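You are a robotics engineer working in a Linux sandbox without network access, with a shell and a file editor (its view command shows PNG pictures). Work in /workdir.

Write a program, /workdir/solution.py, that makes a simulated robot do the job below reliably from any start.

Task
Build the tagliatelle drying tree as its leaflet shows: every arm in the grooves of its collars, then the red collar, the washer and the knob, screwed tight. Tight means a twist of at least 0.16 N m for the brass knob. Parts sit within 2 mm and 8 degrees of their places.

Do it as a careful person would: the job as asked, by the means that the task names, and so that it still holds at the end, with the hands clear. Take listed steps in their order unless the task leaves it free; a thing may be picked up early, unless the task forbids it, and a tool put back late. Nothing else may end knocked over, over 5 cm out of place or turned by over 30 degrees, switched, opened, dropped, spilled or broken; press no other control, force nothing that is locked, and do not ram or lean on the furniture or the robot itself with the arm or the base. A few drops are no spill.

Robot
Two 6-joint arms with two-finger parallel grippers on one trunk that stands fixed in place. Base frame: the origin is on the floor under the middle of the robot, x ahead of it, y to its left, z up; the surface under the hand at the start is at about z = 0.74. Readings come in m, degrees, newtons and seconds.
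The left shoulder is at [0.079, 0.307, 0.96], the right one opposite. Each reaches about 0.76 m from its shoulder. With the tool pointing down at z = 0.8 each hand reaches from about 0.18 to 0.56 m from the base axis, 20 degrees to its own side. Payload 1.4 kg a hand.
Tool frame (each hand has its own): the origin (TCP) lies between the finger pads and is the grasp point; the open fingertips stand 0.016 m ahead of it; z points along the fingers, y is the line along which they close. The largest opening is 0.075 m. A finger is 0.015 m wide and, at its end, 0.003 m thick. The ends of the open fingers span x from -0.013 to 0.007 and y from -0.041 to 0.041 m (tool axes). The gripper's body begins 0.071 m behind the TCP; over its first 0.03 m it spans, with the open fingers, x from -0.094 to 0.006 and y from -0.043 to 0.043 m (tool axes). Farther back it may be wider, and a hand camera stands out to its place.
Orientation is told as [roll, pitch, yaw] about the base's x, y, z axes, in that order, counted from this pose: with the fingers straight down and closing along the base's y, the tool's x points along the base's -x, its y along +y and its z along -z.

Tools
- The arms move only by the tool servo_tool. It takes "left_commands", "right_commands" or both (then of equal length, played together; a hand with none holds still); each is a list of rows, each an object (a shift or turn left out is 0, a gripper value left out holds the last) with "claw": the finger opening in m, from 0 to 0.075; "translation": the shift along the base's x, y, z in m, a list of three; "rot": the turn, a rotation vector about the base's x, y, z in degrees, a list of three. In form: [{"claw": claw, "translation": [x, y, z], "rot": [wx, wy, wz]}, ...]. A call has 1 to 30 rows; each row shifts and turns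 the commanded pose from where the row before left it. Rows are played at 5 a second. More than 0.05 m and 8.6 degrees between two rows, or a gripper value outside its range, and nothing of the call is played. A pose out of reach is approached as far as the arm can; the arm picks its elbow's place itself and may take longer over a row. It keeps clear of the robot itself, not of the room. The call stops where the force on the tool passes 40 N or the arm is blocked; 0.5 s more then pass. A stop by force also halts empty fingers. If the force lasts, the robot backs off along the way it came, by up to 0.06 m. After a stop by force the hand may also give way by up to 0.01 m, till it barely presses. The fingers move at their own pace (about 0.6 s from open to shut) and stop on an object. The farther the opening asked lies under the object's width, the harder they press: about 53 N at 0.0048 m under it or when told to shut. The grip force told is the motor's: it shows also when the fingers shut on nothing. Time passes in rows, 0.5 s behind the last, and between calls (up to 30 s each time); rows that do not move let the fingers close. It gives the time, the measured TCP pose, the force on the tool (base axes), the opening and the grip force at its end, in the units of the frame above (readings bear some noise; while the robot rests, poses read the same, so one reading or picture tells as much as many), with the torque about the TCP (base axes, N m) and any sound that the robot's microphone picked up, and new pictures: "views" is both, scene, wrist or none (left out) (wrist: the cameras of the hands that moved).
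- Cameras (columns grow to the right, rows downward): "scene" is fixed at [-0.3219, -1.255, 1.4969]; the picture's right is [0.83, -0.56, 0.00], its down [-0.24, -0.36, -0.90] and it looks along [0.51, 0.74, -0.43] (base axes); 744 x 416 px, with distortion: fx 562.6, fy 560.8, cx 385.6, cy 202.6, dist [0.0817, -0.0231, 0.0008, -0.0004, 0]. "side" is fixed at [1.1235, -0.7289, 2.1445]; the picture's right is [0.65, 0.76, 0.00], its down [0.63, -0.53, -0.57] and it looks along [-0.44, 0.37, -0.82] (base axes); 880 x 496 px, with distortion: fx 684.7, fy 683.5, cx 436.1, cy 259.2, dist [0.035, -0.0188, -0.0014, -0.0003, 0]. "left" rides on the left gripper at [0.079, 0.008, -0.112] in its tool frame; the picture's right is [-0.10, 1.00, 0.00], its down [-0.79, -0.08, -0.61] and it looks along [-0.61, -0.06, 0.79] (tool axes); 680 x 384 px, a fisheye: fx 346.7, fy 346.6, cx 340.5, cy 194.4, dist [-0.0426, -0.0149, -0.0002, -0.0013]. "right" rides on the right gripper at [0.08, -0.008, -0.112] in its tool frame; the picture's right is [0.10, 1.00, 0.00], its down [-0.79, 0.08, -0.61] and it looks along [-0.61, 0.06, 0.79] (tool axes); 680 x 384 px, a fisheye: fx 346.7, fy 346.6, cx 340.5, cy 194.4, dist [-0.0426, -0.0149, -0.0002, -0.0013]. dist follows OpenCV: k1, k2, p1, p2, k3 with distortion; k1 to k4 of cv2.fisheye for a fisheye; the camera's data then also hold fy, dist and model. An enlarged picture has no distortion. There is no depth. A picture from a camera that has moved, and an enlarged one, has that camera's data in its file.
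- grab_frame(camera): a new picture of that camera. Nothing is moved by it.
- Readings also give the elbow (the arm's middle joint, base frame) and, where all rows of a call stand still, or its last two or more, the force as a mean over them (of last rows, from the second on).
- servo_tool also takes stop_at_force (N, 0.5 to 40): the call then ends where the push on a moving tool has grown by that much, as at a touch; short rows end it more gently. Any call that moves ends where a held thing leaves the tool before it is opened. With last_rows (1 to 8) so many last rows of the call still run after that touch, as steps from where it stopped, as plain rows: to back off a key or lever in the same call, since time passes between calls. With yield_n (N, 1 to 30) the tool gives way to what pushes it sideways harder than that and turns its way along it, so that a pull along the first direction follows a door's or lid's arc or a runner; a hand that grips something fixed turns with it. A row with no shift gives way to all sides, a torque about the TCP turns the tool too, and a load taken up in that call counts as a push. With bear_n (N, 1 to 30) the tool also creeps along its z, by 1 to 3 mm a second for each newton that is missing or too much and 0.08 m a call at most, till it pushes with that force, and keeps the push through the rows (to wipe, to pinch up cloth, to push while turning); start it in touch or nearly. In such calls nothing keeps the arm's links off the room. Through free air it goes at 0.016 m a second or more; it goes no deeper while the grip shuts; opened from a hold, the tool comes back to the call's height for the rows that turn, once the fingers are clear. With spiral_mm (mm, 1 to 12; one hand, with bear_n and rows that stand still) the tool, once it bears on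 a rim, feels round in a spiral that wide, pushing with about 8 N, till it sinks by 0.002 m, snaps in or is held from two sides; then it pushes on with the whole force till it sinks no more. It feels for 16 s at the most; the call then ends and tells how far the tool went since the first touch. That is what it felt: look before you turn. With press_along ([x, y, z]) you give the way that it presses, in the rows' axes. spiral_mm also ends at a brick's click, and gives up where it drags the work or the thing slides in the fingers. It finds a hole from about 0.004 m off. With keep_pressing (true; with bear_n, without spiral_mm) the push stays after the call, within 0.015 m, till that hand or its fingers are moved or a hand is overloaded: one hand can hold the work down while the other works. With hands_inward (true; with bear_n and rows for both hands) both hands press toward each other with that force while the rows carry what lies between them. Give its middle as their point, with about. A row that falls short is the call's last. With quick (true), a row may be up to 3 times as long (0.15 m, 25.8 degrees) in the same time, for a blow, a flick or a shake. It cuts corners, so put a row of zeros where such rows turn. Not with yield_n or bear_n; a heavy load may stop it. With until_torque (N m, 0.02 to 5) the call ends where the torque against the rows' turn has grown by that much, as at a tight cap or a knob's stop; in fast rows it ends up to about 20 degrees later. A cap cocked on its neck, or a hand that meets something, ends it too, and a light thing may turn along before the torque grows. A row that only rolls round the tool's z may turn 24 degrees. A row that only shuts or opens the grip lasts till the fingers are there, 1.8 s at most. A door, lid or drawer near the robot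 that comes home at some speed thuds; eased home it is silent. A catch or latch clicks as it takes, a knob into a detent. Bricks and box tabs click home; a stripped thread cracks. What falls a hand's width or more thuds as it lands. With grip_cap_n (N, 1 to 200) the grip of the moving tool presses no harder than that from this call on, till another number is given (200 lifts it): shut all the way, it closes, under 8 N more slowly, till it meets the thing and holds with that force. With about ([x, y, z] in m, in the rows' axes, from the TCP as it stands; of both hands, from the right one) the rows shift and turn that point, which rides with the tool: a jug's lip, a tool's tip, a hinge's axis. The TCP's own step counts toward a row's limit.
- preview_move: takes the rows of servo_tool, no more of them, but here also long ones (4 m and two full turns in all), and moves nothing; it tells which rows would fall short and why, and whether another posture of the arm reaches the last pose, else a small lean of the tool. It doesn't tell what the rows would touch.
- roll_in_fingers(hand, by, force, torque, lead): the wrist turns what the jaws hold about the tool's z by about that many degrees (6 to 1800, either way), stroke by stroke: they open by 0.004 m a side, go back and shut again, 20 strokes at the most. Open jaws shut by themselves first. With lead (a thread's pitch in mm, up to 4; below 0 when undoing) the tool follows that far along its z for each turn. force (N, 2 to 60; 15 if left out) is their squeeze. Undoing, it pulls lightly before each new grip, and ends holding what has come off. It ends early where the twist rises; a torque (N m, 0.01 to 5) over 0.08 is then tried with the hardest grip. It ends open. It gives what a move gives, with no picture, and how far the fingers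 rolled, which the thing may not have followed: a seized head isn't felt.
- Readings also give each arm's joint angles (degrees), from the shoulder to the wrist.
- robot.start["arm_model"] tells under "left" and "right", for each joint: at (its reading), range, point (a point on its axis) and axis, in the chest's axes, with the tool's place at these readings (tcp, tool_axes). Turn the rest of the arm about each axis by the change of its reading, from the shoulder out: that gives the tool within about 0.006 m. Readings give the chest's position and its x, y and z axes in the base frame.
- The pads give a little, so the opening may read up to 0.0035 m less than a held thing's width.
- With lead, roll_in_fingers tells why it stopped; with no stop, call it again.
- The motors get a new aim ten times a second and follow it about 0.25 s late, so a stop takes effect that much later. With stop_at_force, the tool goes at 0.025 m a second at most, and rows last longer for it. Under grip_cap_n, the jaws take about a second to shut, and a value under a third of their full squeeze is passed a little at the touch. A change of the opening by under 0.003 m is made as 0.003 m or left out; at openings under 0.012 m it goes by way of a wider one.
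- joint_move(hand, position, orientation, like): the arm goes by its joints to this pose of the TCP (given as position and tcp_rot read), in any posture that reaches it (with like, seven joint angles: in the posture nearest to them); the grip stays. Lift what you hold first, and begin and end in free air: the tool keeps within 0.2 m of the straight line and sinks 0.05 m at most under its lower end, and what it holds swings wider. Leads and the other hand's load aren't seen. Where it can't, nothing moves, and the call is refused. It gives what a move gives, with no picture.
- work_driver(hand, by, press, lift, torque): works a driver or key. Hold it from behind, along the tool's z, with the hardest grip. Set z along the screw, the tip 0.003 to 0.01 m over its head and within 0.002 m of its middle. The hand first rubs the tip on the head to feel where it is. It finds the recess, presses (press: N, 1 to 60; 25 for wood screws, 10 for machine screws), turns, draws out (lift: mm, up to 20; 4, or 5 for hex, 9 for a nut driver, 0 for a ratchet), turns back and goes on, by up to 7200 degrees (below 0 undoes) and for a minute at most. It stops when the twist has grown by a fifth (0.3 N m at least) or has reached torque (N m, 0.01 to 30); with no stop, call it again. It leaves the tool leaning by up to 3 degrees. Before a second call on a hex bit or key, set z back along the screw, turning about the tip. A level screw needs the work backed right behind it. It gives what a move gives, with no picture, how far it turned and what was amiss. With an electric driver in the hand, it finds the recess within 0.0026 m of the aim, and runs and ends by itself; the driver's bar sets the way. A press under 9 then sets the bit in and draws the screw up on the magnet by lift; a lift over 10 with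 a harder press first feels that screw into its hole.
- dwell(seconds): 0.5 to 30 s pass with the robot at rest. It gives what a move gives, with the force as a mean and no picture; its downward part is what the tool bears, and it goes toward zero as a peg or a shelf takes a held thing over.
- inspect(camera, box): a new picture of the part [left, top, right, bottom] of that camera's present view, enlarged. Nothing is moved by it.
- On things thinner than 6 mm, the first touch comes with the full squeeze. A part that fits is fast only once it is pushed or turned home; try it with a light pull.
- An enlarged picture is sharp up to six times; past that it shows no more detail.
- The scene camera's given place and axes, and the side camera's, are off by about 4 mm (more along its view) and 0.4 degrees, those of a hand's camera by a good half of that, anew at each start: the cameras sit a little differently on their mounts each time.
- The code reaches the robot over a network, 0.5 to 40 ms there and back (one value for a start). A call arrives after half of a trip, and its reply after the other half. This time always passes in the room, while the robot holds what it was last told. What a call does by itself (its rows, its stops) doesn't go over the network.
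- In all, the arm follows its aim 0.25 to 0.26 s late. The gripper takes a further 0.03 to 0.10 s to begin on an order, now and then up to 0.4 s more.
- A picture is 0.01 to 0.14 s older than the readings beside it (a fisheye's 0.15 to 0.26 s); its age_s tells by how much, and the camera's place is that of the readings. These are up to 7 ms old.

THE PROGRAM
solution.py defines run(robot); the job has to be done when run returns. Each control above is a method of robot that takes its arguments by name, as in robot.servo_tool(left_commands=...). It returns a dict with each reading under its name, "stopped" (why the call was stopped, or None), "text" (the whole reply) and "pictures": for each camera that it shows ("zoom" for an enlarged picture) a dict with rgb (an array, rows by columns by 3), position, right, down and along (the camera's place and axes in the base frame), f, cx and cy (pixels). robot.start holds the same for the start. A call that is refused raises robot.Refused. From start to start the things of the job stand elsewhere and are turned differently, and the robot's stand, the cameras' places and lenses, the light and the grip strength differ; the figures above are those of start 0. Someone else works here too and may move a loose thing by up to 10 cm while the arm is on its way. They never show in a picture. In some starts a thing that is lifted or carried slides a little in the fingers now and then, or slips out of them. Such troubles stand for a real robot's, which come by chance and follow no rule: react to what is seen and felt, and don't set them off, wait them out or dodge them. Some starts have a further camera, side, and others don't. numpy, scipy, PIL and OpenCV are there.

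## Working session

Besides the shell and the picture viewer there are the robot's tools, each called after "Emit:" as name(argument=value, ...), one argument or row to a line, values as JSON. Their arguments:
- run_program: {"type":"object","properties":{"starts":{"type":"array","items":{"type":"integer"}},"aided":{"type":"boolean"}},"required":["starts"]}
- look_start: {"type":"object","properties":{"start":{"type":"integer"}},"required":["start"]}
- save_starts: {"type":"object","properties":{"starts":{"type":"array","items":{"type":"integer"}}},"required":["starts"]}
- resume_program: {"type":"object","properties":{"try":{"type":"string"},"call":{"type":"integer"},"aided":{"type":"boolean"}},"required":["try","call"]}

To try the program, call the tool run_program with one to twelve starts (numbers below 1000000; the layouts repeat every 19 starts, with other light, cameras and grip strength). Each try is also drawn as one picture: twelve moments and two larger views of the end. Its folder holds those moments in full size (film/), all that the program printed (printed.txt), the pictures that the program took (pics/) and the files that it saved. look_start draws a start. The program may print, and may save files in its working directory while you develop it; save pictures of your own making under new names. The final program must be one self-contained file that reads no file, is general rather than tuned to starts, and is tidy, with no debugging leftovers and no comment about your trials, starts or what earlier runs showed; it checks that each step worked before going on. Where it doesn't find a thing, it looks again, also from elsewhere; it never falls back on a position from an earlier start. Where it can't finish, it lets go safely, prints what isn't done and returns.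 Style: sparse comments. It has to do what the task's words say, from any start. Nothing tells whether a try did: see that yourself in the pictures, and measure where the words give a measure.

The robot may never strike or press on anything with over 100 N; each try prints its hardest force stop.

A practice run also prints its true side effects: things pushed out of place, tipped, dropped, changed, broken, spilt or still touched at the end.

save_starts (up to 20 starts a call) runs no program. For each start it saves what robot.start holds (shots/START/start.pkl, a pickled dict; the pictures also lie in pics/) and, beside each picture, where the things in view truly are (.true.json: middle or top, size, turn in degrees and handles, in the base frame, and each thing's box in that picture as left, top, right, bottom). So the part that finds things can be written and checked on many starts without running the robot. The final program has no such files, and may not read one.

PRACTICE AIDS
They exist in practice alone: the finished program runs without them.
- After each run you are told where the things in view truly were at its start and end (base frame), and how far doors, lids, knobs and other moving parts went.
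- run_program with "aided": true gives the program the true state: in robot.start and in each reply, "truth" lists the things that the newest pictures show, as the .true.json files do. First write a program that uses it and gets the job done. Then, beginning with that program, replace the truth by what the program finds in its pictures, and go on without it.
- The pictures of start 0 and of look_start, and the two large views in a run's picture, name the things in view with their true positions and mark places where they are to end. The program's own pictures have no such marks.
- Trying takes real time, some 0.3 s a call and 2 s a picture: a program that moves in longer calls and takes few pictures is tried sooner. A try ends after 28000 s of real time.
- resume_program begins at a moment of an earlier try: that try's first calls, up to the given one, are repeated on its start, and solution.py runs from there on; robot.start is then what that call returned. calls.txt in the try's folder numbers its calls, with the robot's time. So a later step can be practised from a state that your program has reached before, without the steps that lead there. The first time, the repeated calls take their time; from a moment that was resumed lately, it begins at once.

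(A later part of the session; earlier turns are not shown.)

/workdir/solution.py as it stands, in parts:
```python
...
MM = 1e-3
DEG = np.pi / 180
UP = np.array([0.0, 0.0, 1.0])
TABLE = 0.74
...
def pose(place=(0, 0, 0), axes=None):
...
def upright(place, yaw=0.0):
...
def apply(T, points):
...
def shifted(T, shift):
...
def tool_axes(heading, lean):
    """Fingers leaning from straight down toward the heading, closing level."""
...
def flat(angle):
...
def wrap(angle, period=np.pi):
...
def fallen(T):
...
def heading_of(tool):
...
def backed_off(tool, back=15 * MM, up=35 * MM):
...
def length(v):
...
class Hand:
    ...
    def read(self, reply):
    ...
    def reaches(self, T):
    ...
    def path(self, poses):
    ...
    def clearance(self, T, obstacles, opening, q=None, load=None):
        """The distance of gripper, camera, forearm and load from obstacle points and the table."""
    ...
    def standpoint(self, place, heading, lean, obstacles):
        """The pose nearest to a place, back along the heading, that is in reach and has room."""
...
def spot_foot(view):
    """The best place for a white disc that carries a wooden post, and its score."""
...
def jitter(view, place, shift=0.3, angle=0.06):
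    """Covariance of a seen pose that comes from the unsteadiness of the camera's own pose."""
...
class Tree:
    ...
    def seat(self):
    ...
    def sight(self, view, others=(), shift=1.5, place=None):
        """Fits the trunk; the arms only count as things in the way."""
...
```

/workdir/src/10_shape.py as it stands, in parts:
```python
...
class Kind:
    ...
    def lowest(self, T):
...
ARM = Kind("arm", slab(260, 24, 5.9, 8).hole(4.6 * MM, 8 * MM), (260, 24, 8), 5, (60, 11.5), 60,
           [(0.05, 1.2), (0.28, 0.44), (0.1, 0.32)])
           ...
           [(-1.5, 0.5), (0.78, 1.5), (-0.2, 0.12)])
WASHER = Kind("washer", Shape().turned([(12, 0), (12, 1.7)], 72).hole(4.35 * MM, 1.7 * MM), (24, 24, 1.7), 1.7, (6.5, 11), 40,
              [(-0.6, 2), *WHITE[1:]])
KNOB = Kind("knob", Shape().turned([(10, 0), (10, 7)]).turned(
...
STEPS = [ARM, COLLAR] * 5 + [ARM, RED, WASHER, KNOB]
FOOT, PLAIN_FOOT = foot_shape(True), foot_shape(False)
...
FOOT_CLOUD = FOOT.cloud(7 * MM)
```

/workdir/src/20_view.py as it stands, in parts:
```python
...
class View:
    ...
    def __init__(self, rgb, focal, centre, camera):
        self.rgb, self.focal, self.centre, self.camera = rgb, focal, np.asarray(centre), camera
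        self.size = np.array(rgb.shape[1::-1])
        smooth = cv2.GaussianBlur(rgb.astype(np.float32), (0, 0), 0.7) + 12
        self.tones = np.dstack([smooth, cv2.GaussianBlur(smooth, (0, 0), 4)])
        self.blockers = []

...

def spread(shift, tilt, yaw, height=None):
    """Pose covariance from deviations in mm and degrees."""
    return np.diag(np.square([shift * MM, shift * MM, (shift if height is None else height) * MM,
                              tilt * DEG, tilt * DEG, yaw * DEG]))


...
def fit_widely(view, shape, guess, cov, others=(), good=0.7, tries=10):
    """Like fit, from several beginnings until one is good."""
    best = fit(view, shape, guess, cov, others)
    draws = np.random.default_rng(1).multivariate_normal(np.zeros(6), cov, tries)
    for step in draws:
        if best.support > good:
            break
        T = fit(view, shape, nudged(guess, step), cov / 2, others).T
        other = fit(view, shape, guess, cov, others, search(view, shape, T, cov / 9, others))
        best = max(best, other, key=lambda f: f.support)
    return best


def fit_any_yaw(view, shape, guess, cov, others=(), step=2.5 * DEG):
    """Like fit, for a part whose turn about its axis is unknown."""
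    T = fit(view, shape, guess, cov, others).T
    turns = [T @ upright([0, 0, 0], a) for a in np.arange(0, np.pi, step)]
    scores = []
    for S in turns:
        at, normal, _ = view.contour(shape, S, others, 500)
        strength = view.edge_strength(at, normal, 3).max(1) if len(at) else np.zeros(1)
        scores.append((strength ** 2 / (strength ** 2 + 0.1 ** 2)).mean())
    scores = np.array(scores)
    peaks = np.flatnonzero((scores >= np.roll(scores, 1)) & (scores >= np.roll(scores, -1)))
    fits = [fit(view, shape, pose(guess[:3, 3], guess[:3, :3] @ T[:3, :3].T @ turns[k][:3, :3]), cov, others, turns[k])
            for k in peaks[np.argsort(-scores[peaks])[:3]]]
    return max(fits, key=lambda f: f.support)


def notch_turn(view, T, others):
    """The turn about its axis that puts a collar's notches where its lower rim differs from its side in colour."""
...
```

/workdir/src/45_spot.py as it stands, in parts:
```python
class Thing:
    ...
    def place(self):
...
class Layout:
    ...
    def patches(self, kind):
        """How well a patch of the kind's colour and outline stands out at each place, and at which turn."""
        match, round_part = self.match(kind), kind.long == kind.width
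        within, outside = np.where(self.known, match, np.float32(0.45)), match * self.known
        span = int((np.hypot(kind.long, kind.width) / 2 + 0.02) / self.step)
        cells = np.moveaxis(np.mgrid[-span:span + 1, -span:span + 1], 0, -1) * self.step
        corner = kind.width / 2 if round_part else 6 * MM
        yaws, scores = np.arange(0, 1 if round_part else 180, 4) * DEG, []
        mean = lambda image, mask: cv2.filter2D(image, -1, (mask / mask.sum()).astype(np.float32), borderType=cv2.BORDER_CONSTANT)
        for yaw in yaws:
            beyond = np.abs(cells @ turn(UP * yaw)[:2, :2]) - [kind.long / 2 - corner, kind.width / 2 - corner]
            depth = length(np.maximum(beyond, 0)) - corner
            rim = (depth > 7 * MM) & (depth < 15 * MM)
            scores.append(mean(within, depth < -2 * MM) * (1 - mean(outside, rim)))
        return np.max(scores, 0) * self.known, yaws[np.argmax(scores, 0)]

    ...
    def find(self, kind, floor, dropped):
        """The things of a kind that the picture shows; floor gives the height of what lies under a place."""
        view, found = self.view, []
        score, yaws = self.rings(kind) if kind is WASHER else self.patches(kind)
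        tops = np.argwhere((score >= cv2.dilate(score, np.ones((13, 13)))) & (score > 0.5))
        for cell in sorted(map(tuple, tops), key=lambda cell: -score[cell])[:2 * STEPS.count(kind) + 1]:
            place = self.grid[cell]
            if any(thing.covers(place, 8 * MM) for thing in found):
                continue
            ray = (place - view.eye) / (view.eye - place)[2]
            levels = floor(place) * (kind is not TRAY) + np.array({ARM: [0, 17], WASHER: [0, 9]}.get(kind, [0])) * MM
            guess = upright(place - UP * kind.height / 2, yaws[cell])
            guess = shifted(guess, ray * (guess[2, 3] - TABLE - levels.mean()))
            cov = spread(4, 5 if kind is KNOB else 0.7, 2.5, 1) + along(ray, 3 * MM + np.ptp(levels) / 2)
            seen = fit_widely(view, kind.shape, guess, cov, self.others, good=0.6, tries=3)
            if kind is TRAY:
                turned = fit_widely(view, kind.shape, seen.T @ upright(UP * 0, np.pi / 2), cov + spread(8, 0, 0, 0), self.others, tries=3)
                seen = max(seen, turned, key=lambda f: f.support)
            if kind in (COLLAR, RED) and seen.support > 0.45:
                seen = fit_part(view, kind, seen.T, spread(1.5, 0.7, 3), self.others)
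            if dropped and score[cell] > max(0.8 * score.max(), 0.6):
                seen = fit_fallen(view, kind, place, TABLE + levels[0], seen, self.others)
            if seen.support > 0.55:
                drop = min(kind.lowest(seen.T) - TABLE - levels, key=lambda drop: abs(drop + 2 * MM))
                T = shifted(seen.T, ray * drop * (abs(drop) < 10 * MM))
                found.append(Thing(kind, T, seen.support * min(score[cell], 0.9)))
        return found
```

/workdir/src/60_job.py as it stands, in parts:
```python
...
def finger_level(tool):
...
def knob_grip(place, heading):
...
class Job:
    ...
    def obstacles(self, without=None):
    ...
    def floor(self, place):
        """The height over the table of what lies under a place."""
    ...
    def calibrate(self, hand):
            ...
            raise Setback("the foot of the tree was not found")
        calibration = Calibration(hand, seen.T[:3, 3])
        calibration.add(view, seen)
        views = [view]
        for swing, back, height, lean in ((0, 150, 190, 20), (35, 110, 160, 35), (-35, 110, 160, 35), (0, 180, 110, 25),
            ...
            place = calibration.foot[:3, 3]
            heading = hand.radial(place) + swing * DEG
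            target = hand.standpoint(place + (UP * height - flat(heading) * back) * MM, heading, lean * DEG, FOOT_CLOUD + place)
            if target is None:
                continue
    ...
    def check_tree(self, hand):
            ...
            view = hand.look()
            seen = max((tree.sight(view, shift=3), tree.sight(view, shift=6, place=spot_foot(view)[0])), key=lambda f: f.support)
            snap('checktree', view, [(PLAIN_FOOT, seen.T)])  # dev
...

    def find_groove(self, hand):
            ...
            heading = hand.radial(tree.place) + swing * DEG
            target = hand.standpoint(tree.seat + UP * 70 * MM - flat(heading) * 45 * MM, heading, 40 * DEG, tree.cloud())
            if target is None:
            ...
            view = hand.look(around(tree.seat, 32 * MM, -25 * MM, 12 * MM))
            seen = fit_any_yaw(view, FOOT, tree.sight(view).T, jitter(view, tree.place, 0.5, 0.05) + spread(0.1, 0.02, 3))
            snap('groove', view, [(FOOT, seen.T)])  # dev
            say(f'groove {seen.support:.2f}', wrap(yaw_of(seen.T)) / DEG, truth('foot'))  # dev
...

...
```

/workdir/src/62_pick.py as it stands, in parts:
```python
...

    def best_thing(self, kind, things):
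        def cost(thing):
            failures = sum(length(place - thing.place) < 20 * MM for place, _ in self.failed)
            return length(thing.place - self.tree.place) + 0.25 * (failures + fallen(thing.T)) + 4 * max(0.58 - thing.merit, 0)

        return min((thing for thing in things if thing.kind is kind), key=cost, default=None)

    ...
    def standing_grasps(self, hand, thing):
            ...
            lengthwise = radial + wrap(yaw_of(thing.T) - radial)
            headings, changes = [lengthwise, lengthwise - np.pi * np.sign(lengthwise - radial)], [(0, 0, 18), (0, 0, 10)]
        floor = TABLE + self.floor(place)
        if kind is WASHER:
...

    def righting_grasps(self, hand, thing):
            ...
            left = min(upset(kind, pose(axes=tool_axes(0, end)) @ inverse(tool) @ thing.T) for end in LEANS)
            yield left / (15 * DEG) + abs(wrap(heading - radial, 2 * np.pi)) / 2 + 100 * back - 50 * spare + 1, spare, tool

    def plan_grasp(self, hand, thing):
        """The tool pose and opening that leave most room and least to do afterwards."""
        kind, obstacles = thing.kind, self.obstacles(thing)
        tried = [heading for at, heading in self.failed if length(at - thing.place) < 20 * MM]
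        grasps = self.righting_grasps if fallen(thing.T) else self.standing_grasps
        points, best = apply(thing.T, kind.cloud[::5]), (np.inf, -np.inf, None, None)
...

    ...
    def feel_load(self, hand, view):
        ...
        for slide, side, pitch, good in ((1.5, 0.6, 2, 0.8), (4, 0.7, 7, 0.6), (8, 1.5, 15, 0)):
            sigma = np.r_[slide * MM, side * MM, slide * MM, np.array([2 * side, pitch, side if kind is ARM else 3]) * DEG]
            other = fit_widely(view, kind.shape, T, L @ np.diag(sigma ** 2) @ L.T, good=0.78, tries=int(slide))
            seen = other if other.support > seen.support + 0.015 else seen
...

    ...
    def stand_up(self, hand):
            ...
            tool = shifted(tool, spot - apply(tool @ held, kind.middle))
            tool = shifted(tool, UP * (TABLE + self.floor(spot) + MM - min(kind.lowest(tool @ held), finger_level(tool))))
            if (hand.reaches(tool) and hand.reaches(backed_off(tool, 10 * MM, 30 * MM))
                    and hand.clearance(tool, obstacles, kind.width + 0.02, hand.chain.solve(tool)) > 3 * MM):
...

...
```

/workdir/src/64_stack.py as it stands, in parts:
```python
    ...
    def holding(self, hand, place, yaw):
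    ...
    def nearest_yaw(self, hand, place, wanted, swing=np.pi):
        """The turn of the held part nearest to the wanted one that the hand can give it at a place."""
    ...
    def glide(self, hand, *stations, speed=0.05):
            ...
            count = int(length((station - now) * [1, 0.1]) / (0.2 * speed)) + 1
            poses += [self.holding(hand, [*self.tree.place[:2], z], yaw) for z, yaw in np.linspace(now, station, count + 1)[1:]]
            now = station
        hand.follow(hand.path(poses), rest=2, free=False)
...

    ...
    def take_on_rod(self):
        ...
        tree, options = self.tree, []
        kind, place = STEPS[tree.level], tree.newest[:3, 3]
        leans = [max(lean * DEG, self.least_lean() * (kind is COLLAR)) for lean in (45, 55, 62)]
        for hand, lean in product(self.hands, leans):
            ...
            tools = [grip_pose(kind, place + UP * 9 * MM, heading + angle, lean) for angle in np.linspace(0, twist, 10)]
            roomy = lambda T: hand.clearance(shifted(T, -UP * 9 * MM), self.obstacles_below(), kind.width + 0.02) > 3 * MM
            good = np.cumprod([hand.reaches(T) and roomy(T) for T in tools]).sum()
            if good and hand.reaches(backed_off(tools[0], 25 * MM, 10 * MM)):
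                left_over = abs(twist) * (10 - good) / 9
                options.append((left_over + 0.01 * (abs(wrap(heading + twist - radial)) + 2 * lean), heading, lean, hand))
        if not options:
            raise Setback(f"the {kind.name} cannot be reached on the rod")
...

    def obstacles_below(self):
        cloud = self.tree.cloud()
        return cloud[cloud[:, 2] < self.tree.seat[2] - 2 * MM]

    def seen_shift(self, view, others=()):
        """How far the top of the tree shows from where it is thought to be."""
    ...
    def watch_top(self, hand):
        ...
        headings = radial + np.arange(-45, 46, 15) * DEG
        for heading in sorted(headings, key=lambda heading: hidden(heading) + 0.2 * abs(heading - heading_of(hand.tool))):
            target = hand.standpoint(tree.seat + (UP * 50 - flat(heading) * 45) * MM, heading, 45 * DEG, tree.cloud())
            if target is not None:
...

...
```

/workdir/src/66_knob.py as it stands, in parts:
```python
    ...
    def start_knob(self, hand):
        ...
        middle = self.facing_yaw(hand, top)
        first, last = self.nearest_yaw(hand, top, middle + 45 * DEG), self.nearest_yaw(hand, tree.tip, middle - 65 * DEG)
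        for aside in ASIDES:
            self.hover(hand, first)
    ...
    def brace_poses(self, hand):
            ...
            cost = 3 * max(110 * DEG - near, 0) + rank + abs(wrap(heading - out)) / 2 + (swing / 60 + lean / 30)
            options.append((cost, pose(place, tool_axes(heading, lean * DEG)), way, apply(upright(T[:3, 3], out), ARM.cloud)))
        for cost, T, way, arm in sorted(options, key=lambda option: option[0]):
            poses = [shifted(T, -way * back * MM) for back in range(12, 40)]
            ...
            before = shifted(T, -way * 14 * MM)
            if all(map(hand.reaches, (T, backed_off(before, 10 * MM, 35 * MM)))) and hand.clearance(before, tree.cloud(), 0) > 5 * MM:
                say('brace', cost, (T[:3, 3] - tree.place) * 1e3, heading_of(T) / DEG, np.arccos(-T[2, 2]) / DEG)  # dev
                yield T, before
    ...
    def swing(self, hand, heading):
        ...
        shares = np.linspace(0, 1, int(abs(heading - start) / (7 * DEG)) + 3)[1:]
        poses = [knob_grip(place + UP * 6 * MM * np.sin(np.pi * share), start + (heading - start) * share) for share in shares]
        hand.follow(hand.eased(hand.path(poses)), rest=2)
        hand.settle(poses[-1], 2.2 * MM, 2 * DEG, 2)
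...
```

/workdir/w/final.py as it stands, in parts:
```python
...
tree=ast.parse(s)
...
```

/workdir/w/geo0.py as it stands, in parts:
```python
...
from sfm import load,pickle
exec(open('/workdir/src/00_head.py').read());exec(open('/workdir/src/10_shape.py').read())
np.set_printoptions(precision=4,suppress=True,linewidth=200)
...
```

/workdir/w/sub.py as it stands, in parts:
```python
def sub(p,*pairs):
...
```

```bash
cd /workdir; cp -r src src_old6; python3 - <<'E'
import sys; sys.path.insert(0,'w')
from sub import sub
sub('20_view.py','''        self.rgb, self.focal, self.centre, self.camera = rgb, focal, np.asarray(centre), camera
''','''        self.focal, self.centre, self.camera = focal, np.asarray(centre), camera
        self.rgb = rgb  # dev
''',
'''def spread(shift''','''def best_fit(*fits):
    return max(fits, key=lambda f: f.support)


def spread(shift''',
'''        best = max(best, other, key=lambda f: f.support)''','''        best = best_fit(best, other)''',
'''    return max(fits, key=lambda f: f.support)


def notch''','''    return best_fit(*fits)


def notch''')
sub('10_shape.py',''' 1.7 * MM), (24, 24, 1.7), 1.7, (6.5, 11), 40,
              [(-0.6''',''' 1.7 * MM),
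              (24, 24, 1.7), 1.7, (6.5, 11), 40, [(-0.6''')
sub('45_spot.py',
'''        mean = lambda image, mask: cv2.filter2D(image, -1, (mask / mask.sum()).astype(np.float32), borderType=cv2.BORDER_CONSTANT)
''','''        mean = lambda image, mask: cv2.filter2D(image, -1, np.float32(mask / mask.sum()), borderType=cv2.BORDER_CONSTANT)
'''.replace("mean = lambda image, mask: cv2.filter2D(image, -1, np.float32(mask / mask.sum()), borderType","mean = lambda image, mask: cv2.filter2D(image, -1, np.float32(mask / mask.sum()),\n                                                borderType"),
'''                turned = fit_widely(view, kind.shape, seen.T @ upright(UP * 0, np.pi / 2), cov + spread(8, 0, 0, 0), self.others, tries=3)
                seen = max(seen, turned, key=lambda f: f.support)
''','''                crosswise, wider = seen.T @ upright([0, 0, 0], np.pi / 2), cov + spread(8, 0, 0, 0)
                seen = best_fit(seen, fit_widely(view, kind.shape, crosswise, wider, self.others, tries=3))
''')
sub('60_job.py',
'''            target = hand.standpoint(place + (UP * height - flat(heading) * back) * MM, heading, lean * DEG, FOOT_CLOUD + place)
''','''            spot = place + (UP * height - flat(heading) * back) * MM
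            target = hand.standpoint(spot, heading, lean * DEG, FOOT_CLOUD + place)
''',
'''max((tree.sight(view, shift=3), tree.sight(view, shift=6, place=spot_foot(view)[0])), key=lambda f: f.support)''','''best_fit(tree.sight(view, shift=3), tree.sight(view, shift=6, place=spot_foot(view)[0]))''',
'''tree.seat + UP * 70 * MM - flat(heading) * 45 * MM, heading''','''tree.seat + (UP * 70 - flat(heading) * 45) * MM, heading''',
'''            seen = fit_any_yaw(view, FOOT, tree.sight(view).T, jitter(view, tree.place, 0.5, 0.05) + spread(0.1, 0.02, 3))
''','''            cov = jitter(view, tree.place, 0.5, 0.05) + spread(0.1, 0.02, 3)
            seen = fit_any_yaw(view, FOOT, tree.sight(view).T, cov)
''')
sub('62_pick.py',
'''            failures = sum(length(place - thing.place) < 20 * MM for place, _ in self.failed)
            return length(thing.place - self.tree.place) + 0.25 * (failures + fallen(thing.T)) + 4 * max(0.58 - thing.merit, 0)
''','''            trouble = len(self.tried(thing)) + fallen(thing.T)
            return length(thing.place - self.tree.place) + 0.25 * trouble + 4 * max(0.58 - thing.merit, 0)
''',
'''    def best_thing(''','''    def tried(self, thing):
        """The headings from which taking a thing has failed."""
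        return [heading for place, heading in self.failed if length(place - thing.place) < 20 * MM]

    def best_thing(''',
'''        kind, obstacles = thing.kind, self.obstacles(thing)
        tried = [heading for at, heading in self.failed if length(at - thing.place) < 20 * MM]
''','''        kind, obstacles, tried = thing.kind, self.obstacles(thing), self.tried(thing)
''',
'''            headings, changes = [lengthwise, lengthwise - np.pi * np.sign(lengthwise - radial)], [(0, 0, 18), (0, 0, 10)]
''','''            headings = [lengthwise, lengthwise - np.pi * np.sign(lengthwise - radial)]
            changes = [(0, 0, 18), (0, 0, 10)]
''',
'''            yield left / (15 * DEG) + abs(wrap(heading - radial, 2 * np.pi)) / 2 + 100 * back - 50 * spare + 1, spare, tool
''','''            yield left / (15 * DEG) + abs(wrap(heading - radial, 2 * np.pi)) / 2 + 100 * back - 50 * spare, spare, tool
''',
'''            sigma = np.r_[slide * MM, side * MM, slide * MM, np.array([2 * side, pitch, side if kind is ARM else 3]) * DEG]
''','''            sigma = np.array([slide, side, slide, 2 * side, pitch, side if kind is ARM else 3]) * np.repeat([MM, DEG], 3)
'''.replace("np.repeat([MM, DEG], 3)","np.repeat([MM, DEG], 3)").replace("sigma = np.array([slide, side, slide, 2 * side, pitch, side if kind is ARM else 3]) * np.repeat([MM, DEG], 3)","sigma = np.repeat([MM, DEG], 3) * [slide, side, slide, 2 * side, pitch, side if kind is ARM else 3]"),
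'''            tool = shifted(tool, UP * (TABLE + self.floor(spot) + MM - min(kind.lowest(tool @ held), finger_level(tool))))
''','''            lowest = min(kind.lowest(tool @ held), finger_level(tool))
            tool = shifted(tool, UP * (TABLE + self.floor(spot) + MM - lowest))
''')
sub('64_stack.py',
'''            poses += [self.holding(hand, [*self.tree.place[:2], z], yaw) for z, yaw in np.linspace(now, station, count + 1)[1:]]
''','''            steps = np.linspace(now, station, count + 1)[1:]
            poses += [self.holding(hand, [*self.tree.place[:2], z], yaw) for z, yaw in steps]
''',
'''            roomy = lambda T: hand.clearance(shifted(T, -UP * 9 * MM), self.obstacles_below(), kind.width + 0.02) > 3 * MM
''','''            roomy = lambda T: hand.clearance(shifted(T, -UP * 9 * MM), below, kind.width + 0.02) > 3 * MM
''',
'''        kind, place = STEPS[tree.level], tree.newest[:3, 3]
''','''        kind, place, cloud = STEPS[tree.level], tree.newest[:3, 3], tree.cloud()
        below = cloud[cloud[:, 2] < tree.seat[2] - 2 * MM]
''',
'''    def obstacles_below(self):
        cloud = self.tree.cloud()
        return cloud[cloud[:, 2] < self.tree.seat[2] - 2 * MM]

''','',
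'''                left_over = abs(twist) * (10 - good) / 9
                options.append((left_over + 0.01 * (abs(wrap(heading + twist - radial)) + 2 * lean), heading, lean, hand))
''','''                cost = abs(twist) * (10 - good) / 9 + 0.01 * (abs(wrap(heading + twist - radial)) + 2 * lean)
                options.append((cost, heading, lean, hand))
''',
'''        for heading in sorted(headings, key=lambda heading: hidden(heading) + 0.2 * abs(heading - heading_of(hand.tool))):
''','''        for heading in sorted(headings, key=lambda h: hidden(h) + 0.2 * abs(h - heading_of(hand.tool))):
''')
sub('66_knob.py',
'''        first, last = self.nearest_yaw(hand, top, middle + 45 * DEG), self.nearest_yaw(hand, tree.tip, middle - 65 * DEG)
''','''        first = self.nearest_yaw(hand, top, middle + 45 * DEG)
        last = self.nearest_yaw(hand, tree.tip, middle - 65 * DEG)
''',
'''            options.append((cost, pose(place, tool_axes(heading, lean * DEG)), way, apply(upright(T[:3, 3], out), ARM.cloud)))
''','''            arm = apply(upright(T[:3, 3], out), ARM.cloud)
            options.append((cost, pose(place, tool_axes(heading, lean * DEG)), way, arm))
''',
'''            if all(map(hand.reaches, (T, backed_off(before, 10 * MM, 35 * MM)))) and hand.clearance(before, tree.cloud(), 0) > 5 * MM:
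''','''            in_reach = hand.reaches(T) and hand.reaches(backed_off(before, 10 * MM, 35 * MM))
            if in_reach and hand.clearance(before, tree.cloud(), 0) > 5 * MM:
''',
'''        poses = [knob_grip(place + UP * 6 * MM * np.sin(np.pi * share), start + (heading - start) * share) for share in shares]
''','''        poses = [knob_grip(place + UP * 6 * MM * np.sin(np.pi * s), start + (heading - start) * s) for s in shares]
''')
E
python3 w/final.py v; grep -n "dev\|say(\|snap(\|truth" solution.py | head; grep -n "#" solution.py | cut -c1-140; cp solution.py w/final_1.py
```

```text
undefined []
unused ['__init__', '_']
2060 lines; 0 over 120
388:    """Pose covariance from deviations in mm and degrees."""
28:# Aims for one try after another at the rod's tip, along the hand's heading.
30:# The leans of the fingers that keep gripper and camera off the table.
32:# Finger sections in mm: z, x on the camera's side, x on the far side, inner and outer face.
44:# ---------------------------------------------------------------- poses
140:# ---------------------------------------------------------------- shapes
307:# ---------------------------------------------------------------- seeing
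509:# ---------------------------------------------------------------- arms
515:# The elbow stays short of straight and of folded.
518:# What the readings miss: base shift, base tilt, joint offsets, sag per N m, gripper shift and turn.
807:# ---------------------------------------------------------------- finding
1039:# ---------------------------------------------------------------- the tree
1122:# ---------------------------------------------------------------- the job
1124:# Where a hand looks the table over from: place (y to its own side), heading and lean.
1201:    # ------------------------------------------------------------ getting ready
1366:    # ------------------------------------------------------------ picking
1587:    # ------------------------------------------------------------ stacking
1834:    # ------------------------------------------------------------ the knob
1983:    # ------------------------------------------------------------ when a step fails
```

```bash
cd /workdir && ls && wc -l solution.py && cmp solution.py w/final_1.py && python3 -c "import ast;ast.parse(open('solution.py').read())" && echo ok
```

```text
__pycache__
pics
runs
shots
solution.py
src
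src_old1
src_old2
src_old3
src_old4
src_old5
src_old6
start0
w
2059 solution.py
ok
```

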